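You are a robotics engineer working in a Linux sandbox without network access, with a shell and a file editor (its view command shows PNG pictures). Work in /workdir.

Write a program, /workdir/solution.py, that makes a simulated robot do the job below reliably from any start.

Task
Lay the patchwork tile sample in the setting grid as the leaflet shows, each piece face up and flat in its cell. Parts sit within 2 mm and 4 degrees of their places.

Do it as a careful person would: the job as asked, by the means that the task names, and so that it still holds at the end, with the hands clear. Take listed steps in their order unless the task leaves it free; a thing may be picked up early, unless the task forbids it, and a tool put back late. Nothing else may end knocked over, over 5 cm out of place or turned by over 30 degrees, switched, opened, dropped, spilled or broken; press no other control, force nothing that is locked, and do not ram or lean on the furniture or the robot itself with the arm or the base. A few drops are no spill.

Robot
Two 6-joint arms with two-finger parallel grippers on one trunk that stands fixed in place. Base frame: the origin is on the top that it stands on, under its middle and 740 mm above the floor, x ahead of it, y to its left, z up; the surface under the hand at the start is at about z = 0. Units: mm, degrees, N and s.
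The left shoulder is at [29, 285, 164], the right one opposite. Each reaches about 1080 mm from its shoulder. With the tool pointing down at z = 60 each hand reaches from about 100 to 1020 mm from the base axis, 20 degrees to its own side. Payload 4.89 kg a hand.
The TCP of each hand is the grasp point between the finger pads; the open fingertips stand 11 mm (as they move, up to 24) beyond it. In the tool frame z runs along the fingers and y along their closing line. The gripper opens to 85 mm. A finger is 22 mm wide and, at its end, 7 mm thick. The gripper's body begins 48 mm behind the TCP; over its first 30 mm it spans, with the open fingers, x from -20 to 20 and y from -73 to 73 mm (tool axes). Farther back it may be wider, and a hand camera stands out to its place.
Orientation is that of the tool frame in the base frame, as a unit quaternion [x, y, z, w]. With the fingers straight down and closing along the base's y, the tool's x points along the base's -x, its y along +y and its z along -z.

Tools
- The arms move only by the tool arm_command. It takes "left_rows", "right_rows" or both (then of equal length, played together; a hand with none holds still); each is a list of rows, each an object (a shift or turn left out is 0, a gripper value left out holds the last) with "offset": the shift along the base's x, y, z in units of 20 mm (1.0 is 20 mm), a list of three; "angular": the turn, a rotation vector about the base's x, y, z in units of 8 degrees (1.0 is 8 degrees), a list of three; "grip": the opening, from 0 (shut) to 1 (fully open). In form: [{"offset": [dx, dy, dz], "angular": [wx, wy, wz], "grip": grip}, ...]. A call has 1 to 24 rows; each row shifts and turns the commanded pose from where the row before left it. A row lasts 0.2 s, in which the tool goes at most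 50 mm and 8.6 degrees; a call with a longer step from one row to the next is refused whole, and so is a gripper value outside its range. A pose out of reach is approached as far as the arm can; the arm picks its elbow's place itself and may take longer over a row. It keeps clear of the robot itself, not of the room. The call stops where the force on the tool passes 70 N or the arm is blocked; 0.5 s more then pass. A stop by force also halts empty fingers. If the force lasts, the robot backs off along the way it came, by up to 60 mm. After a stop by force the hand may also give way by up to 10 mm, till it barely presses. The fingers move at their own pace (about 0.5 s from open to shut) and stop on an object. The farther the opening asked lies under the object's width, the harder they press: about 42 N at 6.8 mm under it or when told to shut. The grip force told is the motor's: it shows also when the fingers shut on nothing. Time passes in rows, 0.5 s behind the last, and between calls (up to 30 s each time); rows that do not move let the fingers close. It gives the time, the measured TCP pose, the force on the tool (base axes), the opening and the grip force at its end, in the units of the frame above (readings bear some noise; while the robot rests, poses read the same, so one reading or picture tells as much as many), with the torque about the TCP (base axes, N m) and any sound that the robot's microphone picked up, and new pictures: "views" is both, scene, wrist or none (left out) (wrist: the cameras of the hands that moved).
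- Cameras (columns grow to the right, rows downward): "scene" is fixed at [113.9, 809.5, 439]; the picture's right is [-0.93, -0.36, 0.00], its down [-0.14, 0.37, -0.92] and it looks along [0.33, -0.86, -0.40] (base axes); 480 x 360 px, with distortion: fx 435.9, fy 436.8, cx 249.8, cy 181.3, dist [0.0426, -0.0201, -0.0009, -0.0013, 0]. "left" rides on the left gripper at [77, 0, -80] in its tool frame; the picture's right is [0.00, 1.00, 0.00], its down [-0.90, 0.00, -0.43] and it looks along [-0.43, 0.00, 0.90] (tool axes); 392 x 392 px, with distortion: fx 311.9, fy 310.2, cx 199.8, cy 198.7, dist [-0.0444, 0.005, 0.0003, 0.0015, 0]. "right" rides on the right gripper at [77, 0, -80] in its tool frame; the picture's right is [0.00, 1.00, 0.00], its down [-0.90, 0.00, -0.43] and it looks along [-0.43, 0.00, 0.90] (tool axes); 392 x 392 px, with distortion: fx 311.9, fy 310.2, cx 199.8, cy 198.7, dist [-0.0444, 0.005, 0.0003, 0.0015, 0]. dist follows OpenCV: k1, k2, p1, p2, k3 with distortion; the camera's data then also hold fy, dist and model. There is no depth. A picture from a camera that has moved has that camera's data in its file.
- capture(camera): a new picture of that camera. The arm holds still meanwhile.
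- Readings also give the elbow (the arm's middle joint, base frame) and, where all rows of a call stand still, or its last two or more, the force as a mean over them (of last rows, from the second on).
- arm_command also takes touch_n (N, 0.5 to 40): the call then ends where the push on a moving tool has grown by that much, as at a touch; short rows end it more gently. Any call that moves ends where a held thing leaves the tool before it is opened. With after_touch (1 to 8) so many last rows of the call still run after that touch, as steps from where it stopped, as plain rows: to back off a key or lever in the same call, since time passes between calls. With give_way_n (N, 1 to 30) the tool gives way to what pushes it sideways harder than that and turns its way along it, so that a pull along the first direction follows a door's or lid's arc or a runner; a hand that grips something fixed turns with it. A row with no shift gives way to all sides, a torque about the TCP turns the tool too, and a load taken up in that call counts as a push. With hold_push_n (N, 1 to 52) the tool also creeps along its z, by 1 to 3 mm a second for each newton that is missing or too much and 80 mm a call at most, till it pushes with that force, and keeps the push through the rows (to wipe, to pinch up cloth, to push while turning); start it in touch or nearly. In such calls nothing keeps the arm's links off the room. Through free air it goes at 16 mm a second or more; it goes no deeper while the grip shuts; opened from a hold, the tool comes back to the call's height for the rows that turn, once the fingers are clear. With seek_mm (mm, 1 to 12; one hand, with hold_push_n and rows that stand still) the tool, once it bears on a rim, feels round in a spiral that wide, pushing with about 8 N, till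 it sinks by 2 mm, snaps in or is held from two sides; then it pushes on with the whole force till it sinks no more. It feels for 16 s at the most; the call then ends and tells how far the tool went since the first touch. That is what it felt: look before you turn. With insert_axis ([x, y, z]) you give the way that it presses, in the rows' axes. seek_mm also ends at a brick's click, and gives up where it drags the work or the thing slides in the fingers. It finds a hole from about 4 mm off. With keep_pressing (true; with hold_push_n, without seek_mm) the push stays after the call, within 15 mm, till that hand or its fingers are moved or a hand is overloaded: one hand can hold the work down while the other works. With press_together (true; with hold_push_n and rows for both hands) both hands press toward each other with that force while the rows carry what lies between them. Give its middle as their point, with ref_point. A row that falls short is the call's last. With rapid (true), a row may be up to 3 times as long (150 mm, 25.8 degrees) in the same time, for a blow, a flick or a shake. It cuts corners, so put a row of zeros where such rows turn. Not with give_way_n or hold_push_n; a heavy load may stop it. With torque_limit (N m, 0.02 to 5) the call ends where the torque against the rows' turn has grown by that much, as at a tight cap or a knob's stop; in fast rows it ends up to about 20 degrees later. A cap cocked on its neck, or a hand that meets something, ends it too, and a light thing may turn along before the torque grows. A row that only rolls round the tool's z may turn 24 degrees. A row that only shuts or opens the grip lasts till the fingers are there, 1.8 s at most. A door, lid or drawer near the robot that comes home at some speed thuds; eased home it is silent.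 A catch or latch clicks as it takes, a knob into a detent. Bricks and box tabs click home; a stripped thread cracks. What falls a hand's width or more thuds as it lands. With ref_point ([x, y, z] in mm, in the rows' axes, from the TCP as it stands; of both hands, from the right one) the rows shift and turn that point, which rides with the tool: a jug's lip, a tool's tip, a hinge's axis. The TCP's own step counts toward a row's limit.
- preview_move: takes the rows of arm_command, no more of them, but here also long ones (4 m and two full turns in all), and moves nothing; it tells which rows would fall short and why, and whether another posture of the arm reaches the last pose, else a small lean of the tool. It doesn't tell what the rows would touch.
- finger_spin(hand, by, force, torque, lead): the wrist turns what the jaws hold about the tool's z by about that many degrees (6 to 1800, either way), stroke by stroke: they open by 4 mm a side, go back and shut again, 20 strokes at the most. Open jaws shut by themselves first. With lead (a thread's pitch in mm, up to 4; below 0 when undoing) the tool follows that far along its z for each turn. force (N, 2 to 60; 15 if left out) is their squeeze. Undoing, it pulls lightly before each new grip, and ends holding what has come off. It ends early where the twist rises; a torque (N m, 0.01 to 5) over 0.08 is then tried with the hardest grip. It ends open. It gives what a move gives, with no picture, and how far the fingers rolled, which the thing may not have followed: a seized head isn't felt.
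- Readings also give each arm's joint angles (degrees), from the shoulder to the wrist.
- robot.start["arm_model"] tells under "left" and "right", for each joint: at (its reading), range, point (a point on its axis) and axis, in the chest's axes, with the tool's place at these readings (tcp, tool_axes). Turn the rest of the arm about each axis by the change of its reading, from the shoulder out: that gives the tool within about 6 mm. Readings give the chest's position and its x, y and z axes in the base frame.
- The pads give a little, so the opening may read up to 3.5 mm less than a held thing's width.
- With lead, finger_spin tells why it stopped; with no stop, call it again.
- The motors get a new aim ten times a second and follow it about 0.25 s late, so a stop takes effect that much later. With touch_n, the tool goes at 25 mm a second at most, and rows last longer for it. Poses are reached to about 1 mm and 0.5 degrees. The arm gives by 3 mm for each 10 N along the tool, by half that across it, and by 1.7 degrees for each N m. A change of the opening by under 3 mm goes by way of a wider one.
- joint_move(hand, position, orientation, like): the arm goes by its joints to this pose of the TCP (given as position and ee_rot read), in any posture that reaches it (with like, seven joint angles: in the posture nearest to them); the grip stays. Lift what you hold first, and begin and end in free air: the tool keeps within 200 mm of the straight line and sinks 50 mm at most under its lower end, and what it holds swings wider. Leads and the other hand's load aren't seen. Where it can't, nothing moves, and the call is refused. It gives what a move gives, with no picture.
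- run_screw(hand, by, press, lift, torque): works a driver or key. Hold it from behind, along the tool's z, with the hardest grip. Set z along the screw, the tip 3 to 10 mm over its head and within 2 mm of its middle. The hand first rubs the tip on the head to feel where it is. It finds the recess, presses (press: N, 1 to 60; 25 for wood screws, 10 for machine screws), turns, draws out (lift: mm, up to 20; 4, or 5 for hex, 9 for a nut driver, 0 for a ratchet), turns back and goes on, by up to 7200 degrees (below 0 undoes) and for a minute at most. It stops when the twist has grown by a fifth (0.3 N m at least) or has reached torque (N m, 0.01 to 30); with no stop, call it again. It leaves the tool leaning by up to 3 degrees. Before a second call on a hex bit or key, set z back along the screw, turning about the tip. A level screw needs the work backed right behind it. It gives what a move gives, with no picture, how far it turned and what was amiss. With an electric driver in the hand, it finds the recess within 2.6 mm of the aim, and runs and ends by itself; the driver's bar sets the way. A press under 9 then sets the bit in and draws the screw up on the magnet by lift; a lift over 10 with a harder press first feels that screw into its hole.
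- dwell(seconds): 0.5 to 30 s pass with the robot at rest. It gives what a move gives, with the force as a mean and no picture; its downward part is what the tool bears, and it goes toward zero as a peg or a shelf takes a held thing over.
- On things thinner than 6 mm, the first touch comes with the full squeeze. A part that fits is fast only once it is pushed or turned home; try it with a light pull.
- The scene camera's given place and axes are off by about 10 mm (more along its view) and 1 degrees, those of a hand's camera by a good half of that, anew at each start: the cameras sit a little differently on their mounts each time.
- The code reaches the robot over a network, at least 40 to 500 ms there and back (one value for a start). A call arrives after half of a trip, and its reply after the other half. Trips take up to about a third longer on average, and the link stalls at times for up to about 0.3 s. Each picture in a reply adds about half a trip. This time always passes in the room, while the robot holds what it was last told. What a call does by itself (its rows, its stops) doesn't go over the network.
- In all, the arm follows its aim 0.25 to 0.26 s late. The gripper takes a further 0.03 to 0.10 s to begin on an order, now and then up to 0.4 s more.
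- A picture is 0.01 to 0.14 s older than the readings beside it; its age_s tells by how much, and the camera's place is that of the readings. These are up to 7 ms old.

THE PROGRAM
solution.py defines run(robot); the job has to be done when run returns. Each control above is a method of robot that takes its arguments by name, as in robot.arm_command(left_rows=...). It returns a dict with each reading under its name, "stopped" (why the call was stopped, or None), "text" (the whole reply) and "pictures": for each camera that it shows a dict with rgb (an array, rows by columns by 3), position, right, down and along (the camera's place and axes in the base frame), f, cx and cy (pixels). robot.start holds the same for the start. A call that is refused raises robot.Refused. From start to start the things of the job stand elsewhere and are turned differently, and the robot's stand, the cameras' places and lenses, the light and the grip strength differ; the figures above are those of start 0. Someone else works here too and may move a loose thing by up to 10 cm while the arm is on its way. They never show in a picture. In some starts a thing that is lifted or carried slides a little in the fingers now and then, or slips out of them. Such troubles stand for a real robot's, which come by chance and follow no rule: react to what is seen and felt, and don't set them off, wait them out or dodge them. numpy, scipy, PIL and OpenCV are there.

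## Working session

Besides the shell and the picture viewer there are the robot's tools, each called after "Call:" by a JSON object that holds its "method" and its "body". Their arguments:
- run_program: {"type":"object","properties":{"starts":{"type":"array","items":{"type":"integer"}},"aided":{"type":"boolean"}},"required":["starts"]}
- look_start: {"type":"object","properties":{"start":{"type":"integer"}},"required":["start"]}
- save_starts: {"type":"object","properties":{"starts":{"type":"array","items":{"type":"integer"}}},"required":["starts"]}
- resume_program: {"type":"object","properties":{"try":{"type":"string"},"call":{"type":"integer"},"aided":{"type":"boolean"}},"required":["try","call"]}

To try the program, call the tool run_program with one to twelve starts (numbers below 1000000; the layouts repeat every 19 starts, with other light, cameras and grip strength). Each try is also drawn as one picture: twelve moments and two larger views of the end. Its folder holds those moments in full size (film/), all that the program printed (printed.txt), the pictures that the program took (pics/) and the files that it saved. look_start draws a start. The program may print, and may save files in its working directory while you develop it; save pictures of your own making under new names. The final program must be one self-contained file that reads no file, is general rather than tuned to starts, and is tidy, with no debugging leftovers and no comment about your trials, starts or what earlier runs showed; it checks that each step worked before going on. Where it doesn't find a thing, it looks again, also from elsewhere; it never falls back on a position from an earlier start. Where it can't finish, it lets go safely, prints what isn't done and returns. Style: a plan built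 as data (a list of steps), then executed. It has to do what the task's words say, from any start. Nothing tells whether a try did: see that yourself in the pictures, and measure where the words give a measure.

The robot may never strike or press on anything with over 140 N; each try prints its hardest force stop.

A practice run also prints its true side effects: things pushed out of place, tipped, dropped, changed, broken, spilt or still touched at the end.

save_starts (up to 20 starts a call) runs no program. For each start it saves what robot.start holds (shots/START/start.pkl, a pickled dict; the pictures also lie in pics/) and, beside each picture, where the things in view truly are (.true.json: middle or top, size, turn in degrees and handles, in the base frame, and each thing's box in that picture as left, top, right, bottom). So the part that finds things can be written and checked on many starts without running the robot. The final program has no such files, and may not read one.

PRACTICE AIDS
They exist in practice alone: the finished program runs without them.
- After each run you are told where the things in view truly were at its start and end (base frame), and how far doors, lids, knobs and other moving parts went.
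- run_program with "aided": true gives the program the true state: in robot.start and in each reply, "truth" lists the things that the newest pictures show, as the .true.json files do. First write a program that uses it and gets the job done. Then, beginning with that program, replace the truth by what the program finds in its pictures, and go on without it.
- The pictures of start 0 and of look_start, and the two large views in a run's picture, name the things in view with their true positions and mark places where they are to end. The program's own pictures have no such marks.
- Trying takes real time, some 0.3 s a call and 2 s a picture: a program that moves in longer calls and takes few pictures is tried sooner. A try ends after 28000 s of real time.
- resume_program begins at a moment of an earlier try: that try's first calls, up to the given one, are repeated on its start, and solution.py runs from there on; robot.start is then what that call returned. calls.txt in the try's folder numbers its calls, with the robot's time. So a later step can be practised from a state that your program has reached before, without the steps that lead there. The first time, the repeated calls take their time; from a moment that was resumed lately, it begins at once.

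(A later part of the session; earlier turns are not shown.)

View /workdir/tmp/a.png

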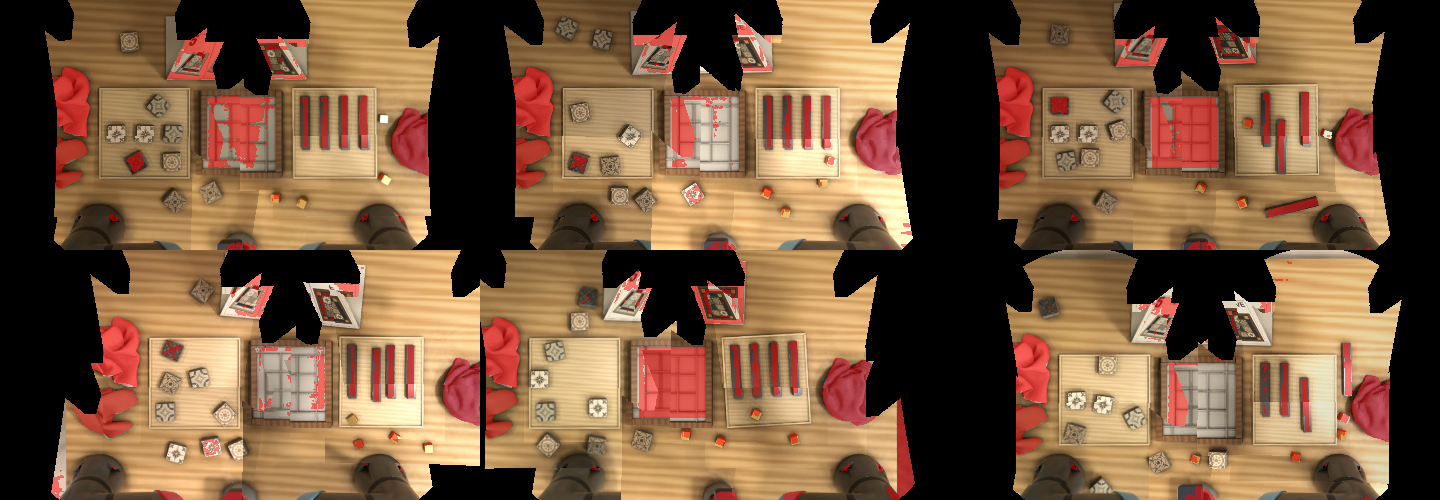

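```bash
cd /workdir && wc -l src/*.py && cat src/a_base.py
```

```text
  206 src/a2_find.py
  407 src/a_base.py
  120 src/b_arm.py
  159 src/c_bench.py
  387 src/d_job.py
 1279 total
"""Lays the patchwork tile sample in the setting grid, in the order of the leaflet.

Lengths are in mm and angles in degrees, in the base frame. The pose of a box is
[x, y, z, yaw, pitch, roll] of the middle of its top face.
"""
from collections import namedtuple
from dataclasses import dataclass, field
from functools import cache

import cv2
import numpy as np
from scipy.optimize import least_squares
from scipy.spatial.transform import Rotation

# The leaflet's steps. A cell is the middle of a piece's place in the grid, x away from the robot and y to its
# left; turn is the direction of a strip's length.
Step = namedtuple('Step', 'place kind cell turn')
PLAN = [
    Step('far row, left', 'star', (54, 54), 0),
    Step('far row, middle', 'flower', (54, 0), 0),
    Step('far row, right', 'diamond', (54, -54), 0),
    Step('middle row, left', 'diamond', (0, 54), 0),
    Step('centre', 'scroll', (0, 0), 0),
    Step('middle row, right', 'wheel', (0, -54), 0),
    Step('near row, left', 'flower', (-54, 54), 0),
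    Step('near row, middle', 'wheel', (-54, 0), 0),
    Step('near row, right', 'star', (-54, -54), 0),
    Step('far border', 'strip', (95, 0), 90),
    Step('left border', 'strip', (0, 95), 0),
    Step('right border', 'strip', (0, -95), 0),
    Step('near border', 'strip', (-95, 0), 90),
    Step('far left corner', 'corner', (95, 95), 0),
    Step('far right corner', 'corner', (95, -95), 0),
    Step('near left corner', 'corner', (-95, 95), 0),
    Step('near right corner', 'corner', (-95, -95), 0),
]

# Grey levels of one eighth of each tile's face, whose pattern has the symmetry of a square.
PATTERNS = {
    'star': '445535899997322368999971148999987127999986269999766999865998753765412120011126',
    'flower': '778999986447458898667783458668899236589999355777893255557378864887556788875210',
    'diamond': '566887202789678861037898985004888973016888631378874468886788865887558656557789',
    'scroll': '864432367764422123677423221246434342122258653213694345458555535233212110120422',
    'wheel': '223259975456002798643330376443333243334577234689984789986888864557864787665322',
}
THICKNESS = 14.0
# Length, width and height of each shape: the pieces as they should lie, and as they may lie after a fall.
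KINDS = (*PATTERNS, 'strip', 'corner')
SIZES = {**dict.fromkeys(PATTERNS, (50.0, 50.0, THICKNESS)), 'upturned tile': (50.0, 50.0, THICKNESS),
         'strip': (158.0, 24.0, THICKNESS), 'corner': (24.0, 24.0, THICKNESS),
         'standing tile': (50.0, THICKNESS, 50.0), 'standing strip': (158.0, THICKNESS, 24.0),
         'standing corner': (24.0, THICKNESS, 24.0)}
POSTURES = {**{kind: (kind, 'standing tile', 'upturned tile') for kind in PATTERNS},
            'strip': ('strip', 'standing strip'), 'corner': ('corner', 'standing corner')}
TRAY_FLOOR, GRID_FLOOR, GRID_TOP = 6.0, 18.0, 23.0
GRID_INNER, GRID_OUTER = 108.0, 125.0
LAID_TOP = GRID_FLOOR + THICKNESS
LEAFLET_WIDTH, LEAFLET_HEIGHT, LEAFLET_DEPTH, LEAFLET_SLANT = 420.0, 265.0, 195.0, np.radians(27)

UP = np.array([0.0, 0.0, 1.0])
TOOL_DOWN = np.diag([-1.0, 1.0, -1.0])
CAMERA_SLANT = 25.5
CAMERA_IN_TOOL = np.array([77.0, 0.0, -80.0])
CAMERA_AXES = Rotation.from_euler('YZ', [-CAMERA_SLANT, 90], degrees=True).as_matrix()
FULL_OPENING = 85.0
WRIST_LENGTH, WRIST_OFFSET = 242.0, 134.0
# Balls (x, y, z, radius) in the tool frame that enclose the hand, its camera and the wrist.
HAND = np.array([(0, 42, 0, 20), (0, -42, 0, 20), (0, 50, -45, 25), (0, -50, -45, 25), (0, 0, -80, 45),
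                 (0, 0, -130, 47), (0, 0, -185, 48), (0, 0, -242, 60), (77, 0, -92, 32)], float)
# The rail on the wall: its distance behind the middle of the grid, its height and its radius.
RAIL = (384.0, 235.0, 10.0)
CARRY_HEIGHT, TRAVEL_HEIGHT = 68.0, 90.0
GRIP_DEPTH, SQUEEZE = 12.0, 5.0


class Setback(Exception):
    """A move or a check did not work out; the step may be tried again."""


# ------------------------------------------------------------------ geometry

def axes_of(angles):
    return Rotation.from_euler('ZYX', angles, degrees=True).as_matrix()


def angles_of(axes):
    return Rotation.from_matrix(axes).as_euler('ZYX', degrees=True)


def turn_z(yaw):
    cos, sin = np.cos(np.radians(yaw)), np.sin(np.radians(yaw))
    return np.array([[cos, -sin, 0.0], [sin, cos, 0.0], [0.0, 0.0, 1.0]])


def tool_axes(yaw, lean=0.0, roll=0.0):
    """Fingers down, turned by yaw; a lean above 0 points them back, under the camera."""
    return axes_of([yaw, lean, roll]) @ TOOL_DOWN


def wrap(angle, period=360.0):
    return (angle + period / 2) % period - period / 2


def finger_reach(opening):
    """How far the fingertips stand beyond the TCP."""
    return np.interp(opening, [0, 24, 40, 50, 60, 70, 85], [23.8, 23.9, 22.5, 21.1, 19.2, 16.5, 10.8])


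def lattice(xs, ys):
    x, y = np.meshgrid(xs, ys, indexing='ij')
    return np.stack([x, y, 0 * x], -1)


def search(score, start, spread, rounds, count=140):
    """Cross-entropy search for the vector near start that scores best."""
    random = np.random.default_rng(0)
    mean, cover = np.zeros(len(start)), np.eye(len(start))
    for _ in range(rounds):
        trials = random.multivariate_normal(mean, cover, count)
        elite = trials[np.argsort(-score(start + trials * spread))[:count // 7]]
        mean, cover = elite.mean(0), 0.75 * np.cov(elite.T) + 0.25 * cover
    best = start + mean * spread
    return best, float(score(best[None])[0])


# ------------------------------------------------------------------ pictures

def sample(image, uv):
    flat = np.asarray(uv, np.float32).reshape(-1, 2)
    count = len(flat)
    flat = np.resize(flat, (-(-count // 1024), 1024, 2))
    out = cv2.remap(image, flat, None, cv2.INTER_LINEAR, borderMode=cv2.BORDER_CONSTANT)
    return out.reshape((-1,) + image.shape[2:])[:count].reshape(uv.shape[:-1] + image.shape[2:])


class View:
    """A picture of a hand camera; mount holds the shift and turn that correct its given pose."""

    def __init__(self, picture, mount, opening=FULL_OPENING, wood=None):
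        self.picture, self.opening, self.wood = picture, opening, wood
        self.rgb = np.asarray(picture['rgb'], np.float32)
        given = np.array([picture['right'], picture['down'], picture['along']]).T
        self.tool_axes = Rotation.from_matrix(given).as_matrix() @ CAMERA_AXES.T
        self.tool_place = np.array(picture['position'], float) - self.tool_axes @ CAMERA_IN_TOOL
        self.images = {}
        self.set_mount(mount)
        self.mask_fingers()

    def set_mount(self, mount):
        self.place = self.tool_place + self.tool_axes @ (CAMERA_IN_TOOL + mount[:3])
        self.axes = self.tool_axes @ Rotation.from_rotvec(mount[3:], degrees=True).as_matrix() @ CAMERA_AXES

    def mask_fingers(self):
        self.valid = np.zeros(self.rgb.shape[:2], np.float32)
        self.valid[2:-2, 2:-2] = 1
        half, tip = self.opening / 2, finger_reach(self.opening) + 1
        outline = [(half - 1, tip), (half + 9, tip), (half + 20, tip - 30), (half + 20, -30), (half - 1, -30)]
        for side in (-1, 1):
            points = np.array([(x, side * y, z) for x in (-12, 12) for y, z in outline])
            uv = self.project(points @ self.tool_axes.T + self.tool_place)
            cv2.fillConvexPoly(self.valid, cv2.convexHull(np.int32(uv)), 0)

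    def project(self, points):
        local = np.float32(points - self.place) @ np.float32(self.axes)
        depth = np.maximum(local[..., 2], 1.0)
        x, y = np.clip(local[..., 0] / depth, -1.5, 1.5), np.clip(local[..., 1] / depth, -1.5, 1.5)
        lens = self.picture
        k1, k2, p1, p2, k3 = map(float, lens.get('dist', np.zeros(5)))
        r = x * x + y * y
        gain = 1 + r * (k1 + r * (k2 + r * k3))
        return np.stack([lens['f'] * (x * gain + 2 * p1 * x * y + p2 * (r + 2 * x * x)) + lens['cx'],
                         lens.get('fy', lens['f']) * (y * gain + p1 * (r + 2 * y * y) + 2 * p2 * x * y)
                         + lens['cy']], -1)

    def sees(self, points):
        return sample(self.valid, self.project(points)) > 0.99

    def pixels_per_mm(self, point):
        return self.picture['f'] / np.linalg.norm(point - self.place)

    def footprint(self, z):
        """Where the line of sight meets the level z, and how far off that is."""
        distance = (z - self.place[2]) / self.axes[2, 2]
        return self.place + self.axes[:, 2] * distance, distance

    def smooth(self, blur):
        blur = max(0.5, round(blur * 4) / 4)
        if blur not in self.images:
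            self.images[blur] = cv2.GaussianBlur(self.rgb, (0, 0), blur)
        return self.images[blur]

    def tints(self, blur):
        """Blueness and greenness, which shadows hardly change."""
        return np.log(self.smooth(blur) + 12) @ np.float32([[-1, -0.5], [0, 1], [1, -0.5]])

    def slopes(self, blur):
        """Gradients of relative brightness and of the tints, to the right and downward."""
        if ('slopes', blur) not in self.images:
            grey, level = self.smooth(blur).mean(2), self.smooth(8).mean(2) + 30
            tints = 2.5 * self.tints(blur + 0.25)
            self.images['slopes', blur] = [np.dstack([1.7 * cv2.Sobel(grey, cv2.CV_32F, k, 1 - k) / level,
                                                     cv2.Sobel(tints, cv2.CV_32F, k, 1 - k)]) for k in (1, 0)]
        return self.images['slopes', blur]

    def edge_strength(self, lines, blur):
        """Mean contrast across each line of points (..., n, 3), and the share of it that is in view."""
        uv = self.project(lines)
        run = uv[..., -1:, :] - uv[..., :1, :]
        run = (run / (np.linalg.norm(run, axis=-1, keepdims=True) + 1e-6)).astype(np.float32)
        right, down = (sample(slope, uv) for slope in self.slopes(blur))
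        across = right * run[..., 1:] - down * run[..., :1]
        along = right * run[..., :1] + down * run[..., 1:]
        contrast = np.sqrt(np.einsum('...i,...i', across, across)) - 0.7 * np.sqrt(np.einsum('...i,...i', along, along))
        seen = sample(self.valid, uv)
        return (np.sqrt(np.maximum(contrast, 0)) * seen).sum(-1) / (seen.sum(-1) + 1), seen.mean(-1)


# ------------------------------------------------------------------ pieces

def face_of(digits):
    quarter = np.zeros((12, 12), np.float32)
    quarter[np.triu_indices(12)] = list(map(int, digits))
    face = np.pad(np.maximum(quarter, quarter.T), (0, 12), mode='symmetric')
    return (face - face.mean()) / face.std()


FACES = {kind: face_of(digits) for kind, digits in PATTERNS.items()}
FACE_STEP = 2.0
FACE_POINTS = lattice(*[(np.arange(24) - 11.5) * FACE_STEP] * 2)
FACE_BLUR = np.exp(-np.subtract.outer(np.arange(24), np.arange(24)) ** 2 / 8).astype(np.float32)


def placed(points, poses):
    """The points of a body at each of the poses: (poses, ..., 3)."""
    moved = points.reshape(-1, 3) @ axes_of(poses[:, 3:]).transpose(0, 2, 1) + poses[:, None, :3]
    return moved.reshape((len(poses),) + points.shape)


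@cache
def box_edges(size, inset=0.2):
    """A box's edges as lines of points about its top's middle, and the outward normals of the faces at each.

    Long edges come in several parts; those of the top come first.
    """
    half, lines, normals = np.array(size) / 2 - [inset, inset, 0], [], []
    for axis, first, second, side in ((0, 1, 2, 1), (1, 0, 2, 1), (0, 1, 2, -1), (1, 0, 2, -1),
                                      (2, 0, 1, 1), (2, 0, 1, -1)):
        parts = 4 if size[axis] > 100 else 1
        for part in np.split(np.linspace(-1, 1, 10 * parts) * (half[axis] - 1.5), parts):
            for sign in (-1, 1):
                normals.append([sign * np.eye(3)[first], side * np.eye(3)[second]])
                lines.append(np.outer(part, np.eye(3)[axis]) + (np.sum(normals[-1], 0) - UP) * half)
    return np.array(lines), np.array(normals)


def top_outline(size, inset=0.2):
    lines, normals = box_edges(size, inset)
    return lines[normals[:, 1, 2] > 0]


def visible_edges(view, size, pose):
    """The edges of a box that the view shows and tells apart, with their weights."""
    lines, normals = box_edges(size)
    sight = (view.place - pose[:3]) @ axes_of(pose[3:]) - lines.mean(1)
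    facing = np.einsum('efi,ei->ef', normals, sight / np.linalg.norm(sight, axis=1, keepdims=True))
    parting = (facing * (np.abs(normals[:, ::-1]) @ size)).max(1) * view.pixels_per_mm(pose[:3])
    length = np.linalg.norm(lines[:, -1] - lines[:, 0], axis=1) * np.linalg.norm(facing, axis=1)
    weights = np.where(normals[:, 1, 2] > 0, 1, 0.5) * np.clip(parting / 3 - 0.6, 0, 1) * np.clip(length / 10 - 0.4, 0, 1)
    if size[0] > 100:
        weights[~normals[:, :, 0].any(1)] /= 2
    return lines[weights > 0], weights[weights > 0]


def detail(faces, seen):
    """The local contrast in sampled faces, which is free of broad shadows."""
    def local(values):
        return FACE_BLUR @ (values * seen) @ FACE_BLUR / (FACE_BLUR @ seen @ FACE_BLUR + 1e-3)
    faces = faces - local(faces)
    return seen * faces / np.sqrt(local(faces ** 2) + 0.002)


def face_match(view, kind, poses, blur=1.0):
    """Correlation of a tile's pattern with what the view shows at each pose."""
    uv = view.project(placed(FACE_POINTS, poses))
    seen = sample(view.valid, uv)
    shown = detail(np.log(sample(view.smooth(blur * view.pixels_per_mm(poses[0, :3]))[..., 1], uv) + 10), seen)
    face = detail(0.3 * FACES[kind], np.ones_like(seen[0]))
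    return (shown * face).sum((1, 2)) / np.sqrt((shown ** 2).sum((1, 2)) * (seen * face ** 2).sum((1, 2)) + 1)


def overhang(view, size, poses):
    """How unlike the face of a plain piece the view is just inside its outline, at each pose."""
    inset = round(max(1.2, 2.2 / view.pixels_per_mm(poses[0, :3])), 1)
    uv = view.project(placed(np.array([top_outline(size, inset), top_outline(size, min(inset + 7, size[1] / 2))]), poses))
    colours, seen = np.log(sample(view.smooth(0.5), uv) + 12), sample(view.valid, uv).min(1)
    unlike = np.minimum(np.abs(colours[:, 0] - colours[:, 1]).mean(-1), 0.5)
    return ((unlike * seen).sum(-1) / (seen.sum(-1) + 1)).mean(-1)


def box_score(views, shape, around, blur):
    """A function that tells how well poses close to the given one explain the views."""
    edges = []
    for view in views:
        lines, weights = visible_edges(view, SIZES[shape], around)
        weights = weights * np.clip(2 * view.sees(placed(lines, around[None])[0]).mean(1) - 0.5, 0, 1)
        edges.append((lines, weights / (weights.sum() + 1e-3)))

    def score(poses):
        total = 0
        for view, (lines, weights) in zip(views, edges):
            total = total + np.log(1 + 5 * view.edge_strength(placed(lines, poses), blur)[0]) @ weights
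            if shape in FACES:
                total = total + 3 * face_match(view, shape, poses, max(1.0, 0.6 * blur))
            elif shape.endswith('strip'):
                total = total - 2.5 * overhang(view, SIZES[shape], poses)
        return total / len(views)
    return score


def fit_box(views, shape, start, spread, rounds=8):
    """The pose at which the views show a piece, within about spread of start along its own axes, and its score."""
    steps = np.diag(np.array(spread, float))
    steps[:3, :3] = steps[:3, :3] @ turn_z(start[3]).T
    shift = np.zeros(6)
    for blur, width in ((2.0, 1.0), (0.8, 0.35)):
        likeness = box_score(views, shape, start + shift @ steps, blur)
        shift, score = search(lambda trials: likeness(start + trials @ steps) - 0.008 * (trials ** 2).sum(1),
                              shift, width, rounds)
    return start + shift @ steps, score


# ------------------------------------------------------------------ grid

def find_grid(view):
    """Rough place (score, x, y, yaw) of the grey floor within its brown frame."""
    centre, distance = view.footprint(GRID_FLOOR)
    step, best = 2.5, (0.0, 0.0, 0.0, 0.0)
    ticks = step * np.arange(-round(distance * 0.7 / step), round(distance * 0.7 / step) + 1)
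    greyness = np.log(view.rgb + 12) @ np.float32([-1, -0.5, 2])
    for yaw in np.arange(-44, 45, 2.0):
        points = lattice(ticks, ticks) @ turn_z(yaw).T + centre
        image, seen = sample(greyness, view.project(points)), view.sees(points).astype(np.float32)
        lines = []
        for axis in (0, 1):
            rise = np.roll(image, -2, axis) - np.roll(image, 2, axis)
            rise = np.clip(rise, -0.8, 0.8) * np.roll(seen, -2, axis) * np.roll(seen, 2, axis)
            lines.append(cv2.GaussianBlur(cv2.blur(rise, (1, 81) if axis else (81, 1)), (0, 0), 1))
        for half in round(GRID_INNER / step) + np.arange(-3, 4):
            sides = [sign * np.roll(lines[axis], sign * half, axis) for axis in (0, 1) for sign in (-1, 1)]
            score = (np.mean(sides, 0) + np.min(sides, 0)) / 2
            peak = np.unravel_index(score.argmax(), score.shape)
            best = max(best, (score[peak], points[peak][0], points[peak][1], yaw))
    return best


def floor_rim(grid):
    """Points along the line where the grid's floor meets its frame, and the outward direction at each."""
    along = np.linspace(-104, 104, 53)
    along = along[np.abs(np.abs(along) - 81) > 4]
    turns = [turn_z(grid[2] + 90 * k) for k in range(4)]
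    points = np.vstack([lattice([GRID_INNER], along)[0] @ turn.T for turn in turns])
    return points + [grid[0], grid[1], GRID_FLOOR], np.repeat([turn[:, 0] for turn in turns], len(along), 0)


def trace_rim(view, grid, reach):
    """Which points of the floor's rim the view shows, their pixels and the rim's normal there."""
    points, outward = floor_rim(grid)
    uv = view.project(points)
    run = view.project(points + np.cross(outward, UP)) - uv
    run /= np.linalg.norm(run, axis=1, keepdims=True) + 1e-9
    normal = run[:, ::-1] * [-1, 1]
    normal *= np.sign(((view.project(points + outward) - uv) * normal).sum(1, keepdims=True))
    offsets = np.arange(-reach, reach + 0.1, 0.5)
    probes = uv[:, None] + offsets[:, None] * normal[:, None]
    blue = view.smooth(0.75)[..., 2]
    fall = np.mean([sample(blue, probes + (k * run - normal / 2)[:, None])
                    - sample(blue, probes + (k * run + normal / 2)[:, None]) for k in (-1.3, 0, 1.3)], 0)
    peak = fall[:, 1:-1].argmax(1) + 1
    before, top, after = (fall[np.arange(len(peak)), peak + k] for k in (-1, 0, 1))
    offset = offsets[peak] + 0.25 * (before - after) / np.minimum(before - 2 * top + after, -1e-6)
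    inside = ((view.place - points) * outward).sum(1) < 0
    found = inside & (sample(view.valid, probes).min(1) > 0.99) & (top > 4) & (top >= np.maximum(before, after))
    return found, (uv + offset[:, None] * normal)[found], normal[found]


def adjust(views, mount, grid, reaches):
    """Fits the camera's mount and the grid's place to the floor's rim; also gives the median miss in pixels."""
    def misses(x):
        points = floor_rim(x[6:])[0]
        parts = [x[:3] / 30, x[3:6] / 3]
        for view, (found, uv, normal) in zip(views, traces):
            view.set_mount(x[:6])
            parts.append(((view.project(points[found]) - uv) * normal).sum(1))
        return np.concatenate(parts)

    def slopes(x):
        return np.transpose([(misses(x + step) - misses(x - step)) / 0.1 for step in 0.05 * np.eye(9)])

    x = np.r_[mount, grid]
    for reach in reaches:
        traces = [trace_rim(view, x[6:], reach) for view in views]
        x = least_squares(misses, x, slopes, loss='soft_l1', f_scale=0.3, ftol=1e-4).x
        left = np.abs(misses(x))
        for view in views:
            view.mask_fingers()
    return x[:6], x[6:], np.median(left) if len(left) > 60 * len(views) else np.inf
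```

```bash
cd /workdir && cat src/a2_find.py
```

```text
# ------------------------------------------------------------------ finding things

def level_image(view, z, yaw, step, image):
    """The picture laid onto the level z: its points (rows along yaw), their values and which are in view."""
    centre, distance = view.footprint(z)
    count = round(min(distance, 420) * 0.95 / step)
    points = lattice(*[step * np.arange(-count, count + 1)] * 2) @ turn_z(yaw).T + centre
    uv = view.project(points)
    return points, sample(image, uv), (sample(view.valid, uv) > 0.99).astype(np.uint8)


def peaks(score, points, least):
    found = (score == cv2.dilate(score, np.ones((7, 7)))) & (score > least)
    return zip(score[found], points[found])


def tile_hints(view, z):
    """Places (score, kind, pose) where the view resembles a tile's pattern."""
    blur = 0.5 * FACE_STEP * view.picture['f'] / view.footprint(z)[1]
    for yaw in np.arange(0, 90, 7.5):
        points, grey, _ = level_image(view, z, yaw, FACE_STEP, view.smooth(blur)[..., 1])
        middles = (points[11:-12, 11:-12] + points[12:-11, 12:-11]) / 2
        for kind, face in FACES.items():
            match = cv2.matchTemplate(grey, face, cv2.TM_CCOEFF_NORMED)
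            for score, point in peaks(match, middles, 0.58 if kind == 'star' else 0.45):
                if view.sees(point):
                    yield score, kind, np.r_[point, yaw, 0, 0]


def outline_hints(view, z, shapes):
    """Places (score, shape, pose) where the view shows the outline of one of the shapes."""
    step = 1.5
    colour = np.log(view.smooth(0.6 * step * view.picture['f'] / view.footprint(z)[1]) + 12)
    for yaw in np.arange(0, 90, 3.0 if any(SIZES[shape][0] > 100 for shape in shapes) else 9.0):
        points, image, seen = level_image(view, z, yaw, step, colour)
        seen = cv2.erode(seen, np.ones((3, 3)))
        edges = [np.linalg.norm(cv2.Sobel(image, cv2.CV_32F, k, 1 - k, scale=1 / 8), axis=2) for k in (0, 1)]
        edges = [np.sqrt(np.maximum(edges[k] - 0.5 * edges[1 - k], 0)) * seen for k in (0, 1)]
        for shape in shapes:
            length, width, _ = SIZES[shape]
            for turn in range(0, period_of(shape), 90) if length > 100 or yaw % 9 == 0 else ():
                span, sides = np.array([width, length] if turn else [length, width]) / step, []
                for axis in (0, 1):
                    run = int(span[1 - axis] / 2) * 2 - 1
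                    line = cv2.blur(edges[axis], (1, run) if axis else (run, 1))
                    sides += [np.roll(line, sign * round(span[axis] / 2), axis) for sign in (-1, 1)]
                for score, point in peaks((np.mean(sides, 0) + np.min(sides, 0)) / 2, points, 0.19):
                    yield score, shape, np.r_[point, yaw + turn, 0, 0]


def period_of(shape):
    return 90 if SIZES[shape][0] == SIZES[shape][1] else 180


def gap_to_box(points, size, pose):
    """Level distance of points from a box's outline; below 0 inside it."""
    local = np.abs((points[..., :2] - pose[:2]) @ turn_z(pose[3])[:2, :2]) - np.array(size[:2]) / 2
    return np.linalg.norm(np.maximum(local, 0), axis=-1) + np.minimum(local.max(-1), 0)


def certainty(view, shape, pose, held=False):
    """How clearly the view shows this shape at the pose; above 1 it counts as seen."""
    size = SIZES[shape]
    inside = lattice(*[np.linspace(-1, 1, int(side / 4)) * (side / 2 - 4) for side in size[:2]])
    inside = placed(inside, pose[None])[0]
    if view.sees(inside).mean() < 0.6:
        return 0.0
    if shape in FACES:
        return face_match(view, shape, pose[None])[0] / 0.55
    strength, seen = view.edge_strength(placed(top_outline(size), pose[None])[0], 0.8)
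    if np.mean(seen < 0.5) > (0.5 if held else 0.33):
        return 0.0
    strength = strength[seen >= 0.5]
    uv = view.project(inside[view.sees(inside)])
    rough = np.percentile(sum((sample(slope, uv) ** 2).sum(-1) for slope in view.slopes(0.8)), 60) ** 0.25
    sharp = min(np.percentile(strength, 30 if held else 0) / 0.38, strength.mean() * min(1 / 0.65, 0.75 / rough))
    colours = sample(view.smooth(1), uv)
    blueness = np.log((colours[:, 2] + 12) / (colours[:, 0] + 12)) - view.wood[0]
    if shape.endswith('corner'):
        glare = np.median(colours[:, 0]) / min(1.05 * np.median(view.rgb[::8, ::8, 0]), 215)
        return min(sharp, max(1 - np.median(blueness) / 0.1, 1 + 5 * (glare - 1))) / 1.22
    return min(sharp, 0.5 + np.percentile(blueness, 2) / (0.3 if shape.endswith('strip') else 0.2))


def measure(views, shape, start, play=2.0):
    """The pose of a shape near start: level, unless a tilt explains the views clearly better."""
    turn, tilts = (0.5 * play, [8, 10]) if shape.endswith('strip') else (1.5 * play, [12, 12])
    level, plain = fit_box(views, shape, start * [1, 1, 1, 1, 0, 0], [play, play, 3, turn, 0, 0])
    start = start if start[4:].any() else level
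    tilted, score = fit_box(views, shape, start, [play, play, 3, turn, *tilts], rounds=14)
    return tilted if score > plain + 0.08 else level


def middle_of(shape, pose):
    return pose[:3] - SIZES[shape][2] / 2 * axes_of(pose[3:])[:, 2]


def evidence(views, shape, pose):
    """How much more edge and pattern the views show on a posed shape than bare wood would."""
    total = 0
    for view in views:
        lines, weights = visible_edges(view, SIZES[shape], pose)
        strength, seen = view.edge_strength(placed(lines, pose[None])[0], 0.8)
        total += (np.log(1 + 5 * strength) - 1.0) @ (weights * seen) / 5
        if shape in FACES:
            total += 3 * (face_match(view, shape, pose[None])[0] - 0.3)
    return total / len(views)


def side_match(views, kind, pose):
    """How well the side of a standing tile toward its y shows the pattern."""
    axes = axes_of(pose[3:])
    face = np.r_[middle_of('standing tile', pose) + THICKNESS / 2 * axes[:, 1], angles_of(axes @ axes_of([0, 0, -90]))]
    return max(face_match(view, kind, face[None])[0] * ((view.place - face[:3]) @ axes[:, 1] > 15) for view in views)


def posture(views, kind, shape, pose):
    """The shape and pose that explain several views of a piece best. A standing tile has its face toward its y."""
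    pose = fit_box(views, shape, pose, [4, 4, 7, 2, 0, 0])[0]
    middle, long, fits = middle_of(shape, pose), kind == 'strip', []
    for other in POSTURES[kind]:
        turns = (0, 90) if period_of(other) > period_of(shape) else (0,)
        tilts = ((0, 0), (0, 25), (0, -25)) + (((9, 0), (-9, 0)) if long else ((25, 0), (-25, 0)))
        for angles in [(pose[3] + turn, *tilt) for turn in turns for tilt in tilts]:
            start = np.r_[middle + SIZES[other][2] / 2 * axes_of(angles)[:, 2], angles]
            fit = fit_box(views, other, start, [3, 3, 4, 2 if long else 8, 4 if long else 10, 10], rounds=7)[0]
            fits.append((evidence(views, other, fit), other, fit))
    _, shape, pose = max(fits, key=lambda fit: fit[0])
    pose = measure(views, shape, pose, 1.0)
    about = np.r_[pose[:3], pose[3] + 180, -pose[4:]]
    if shape == 'standing tile' and side_match(views, kind, about) > side_match(views, kind, pose):
        return shape, about
    return shape, pose


def overlap(shape, pose, other_shape, other_pose):
    """Whether the middle of one piece is in the other."""
    gap = min(gap_to_box(pose, SIZES[other_shape], other_pose), gap_to_box(other_pose, SIZES[shape], pose))
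    return gap < 4 and abs(pose[2] - other_pose[2]) < 11


def find_pieces(view, z, shapes, possible, least=1.0):
    """The pieces (shape, pose, certainty) in view that rest near the level z, at places that are possible."""
    hints = [hint for hint in tile_hints(view, z + THICKNESS) if hint[1] in shapes] if set(shapes) & set(FACES) else []
    plain = [shape for shape in shapes if shape not in FACES]
    for height in {SIZES[shape][2] for shape in plain}:
        hints += outline_hints(view, z + height, [shape for shape in plain if SIZES[shape][2] == height])
    found, tried = [], []
    for _, shape, pose in sorted(hints, key=lambda hint: -hint[0])[:1500]:
        if (any(shape == s and np.hypot(*(pose - p)[:2]) < 9 for s, p in tried) or not possible(shape, pose)
                or any(sure > 1 and overlap(shape, pose, s, p) for s, p, sure in found)
                or certainty(view, shape, pose) < 0.45 * least):
            continue
        tried.append((shape, pose))
        pose = fit_box([view], shape, pose, [1.5, 1.5, 3, 1 if shape.endswith('strip') else 3, 0, 0], rounds=5)[0]
        if 0.7 * least < certainty(view, shape, pose) < 1.1:
            pose = measure([view], shape, pose)
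        if certainty(view, shape, pose) > least and possible(shape, pose):
            found.append((shape, pose, certainty(view, shape, pose)))
        if len(tried) > 60:
            break
    return found


def bare_wood(view, points):
    """Which points on the table the view shows well, which have the colour of wood and which are plain too."""
    rays = view.place - points
    shown = view.sees(points) & (np.linalg.norm(rays[..., :2], axis=-1) < rays[..., 2])
    contrast = sum((slope ** 2).sum(-1) for slope in view.slopes(1.0)) ** 0.25
    foreign = np.linalg.norm((view.tints(1.5) - view.wood) * [1, 2.5], axis=-1) / 0.33
    grain = np.percentile(contrast[(foreign < 1) & (view.valid > 0)].tolist() or [0], 75)
    marks = np.float32(np.dstack([foreign, contrast / max(0.75, 1.45 * grain)]))
    wooden = sample(cv2.dilate(marks, np.ones((3, 3))), view.project(points)) < 1
    return shown, wooden[..., 0], wooden.all(-1)


def leaflet_points(leaflets, along, up):
    """Points on the leaflet's sheet for each place (x, y, yaw) of the middle of its lower edge."""
    local = np.stack([up * np.sin(LEAFLET_SLANT), along, up * np.cos(LEAFLET_SLANT)], -1)
    poses = np.zeros((len(leaflets), 6))
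    poses[:, [0, 1, 3]] = leaflets
    return placed(local, poses)


def find_leaflet(views, grid):
    """Place (x, y, yaw) of the leaflet's lower edge, by its white margin against the wood, and a score."""
    half, rise = LEAFLET_WIDTH / 2, np.linspace(10, 110, 8)
    along = np.r_[np.linspace(-1, 1, 16) * (half - 15), np.full(8, -half), np.full(8, half)]
    up = np.r_[np.zeros(16), rise, rise]
    inward_along, inward_up = np.r_[np.zeros(16), np.ones(8), -np.ones(8)], np.r_[np.ones(16), np.zeros(16)]
    tints = [view.tints(1.5)[..., 0] for view in views]

    def score(leaflets, reach=3.0):
        total, count = 0, 0
        pair = [leaflet_points(leaflets, along + k * inward_along, up + 2 * k * inward_up) for k in (reach, -reach)]
        for view, tint in zip(views, tints):
            uv = view.project(np.array(pair))
            seen = sample(view.valid, uv).min(0)
            total, count = total + np.clip(np.subtract(*sample(tint, uv)), -0.3, 0.3) * seen, count + seen
        return (total / (count + 0.3)).mean(1)

    trials = np.array([(x, y, yaw) for x in range(130, 280, 8) for y in range(-150, 151, 12)
                       for yaw in range(-18, 19, 3)]) + [grid[0], grid[1], 0]
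    return search(score, trials[score(trials, 7.0).argmax()], np.array([4, 8, 1.5]), 8)
```

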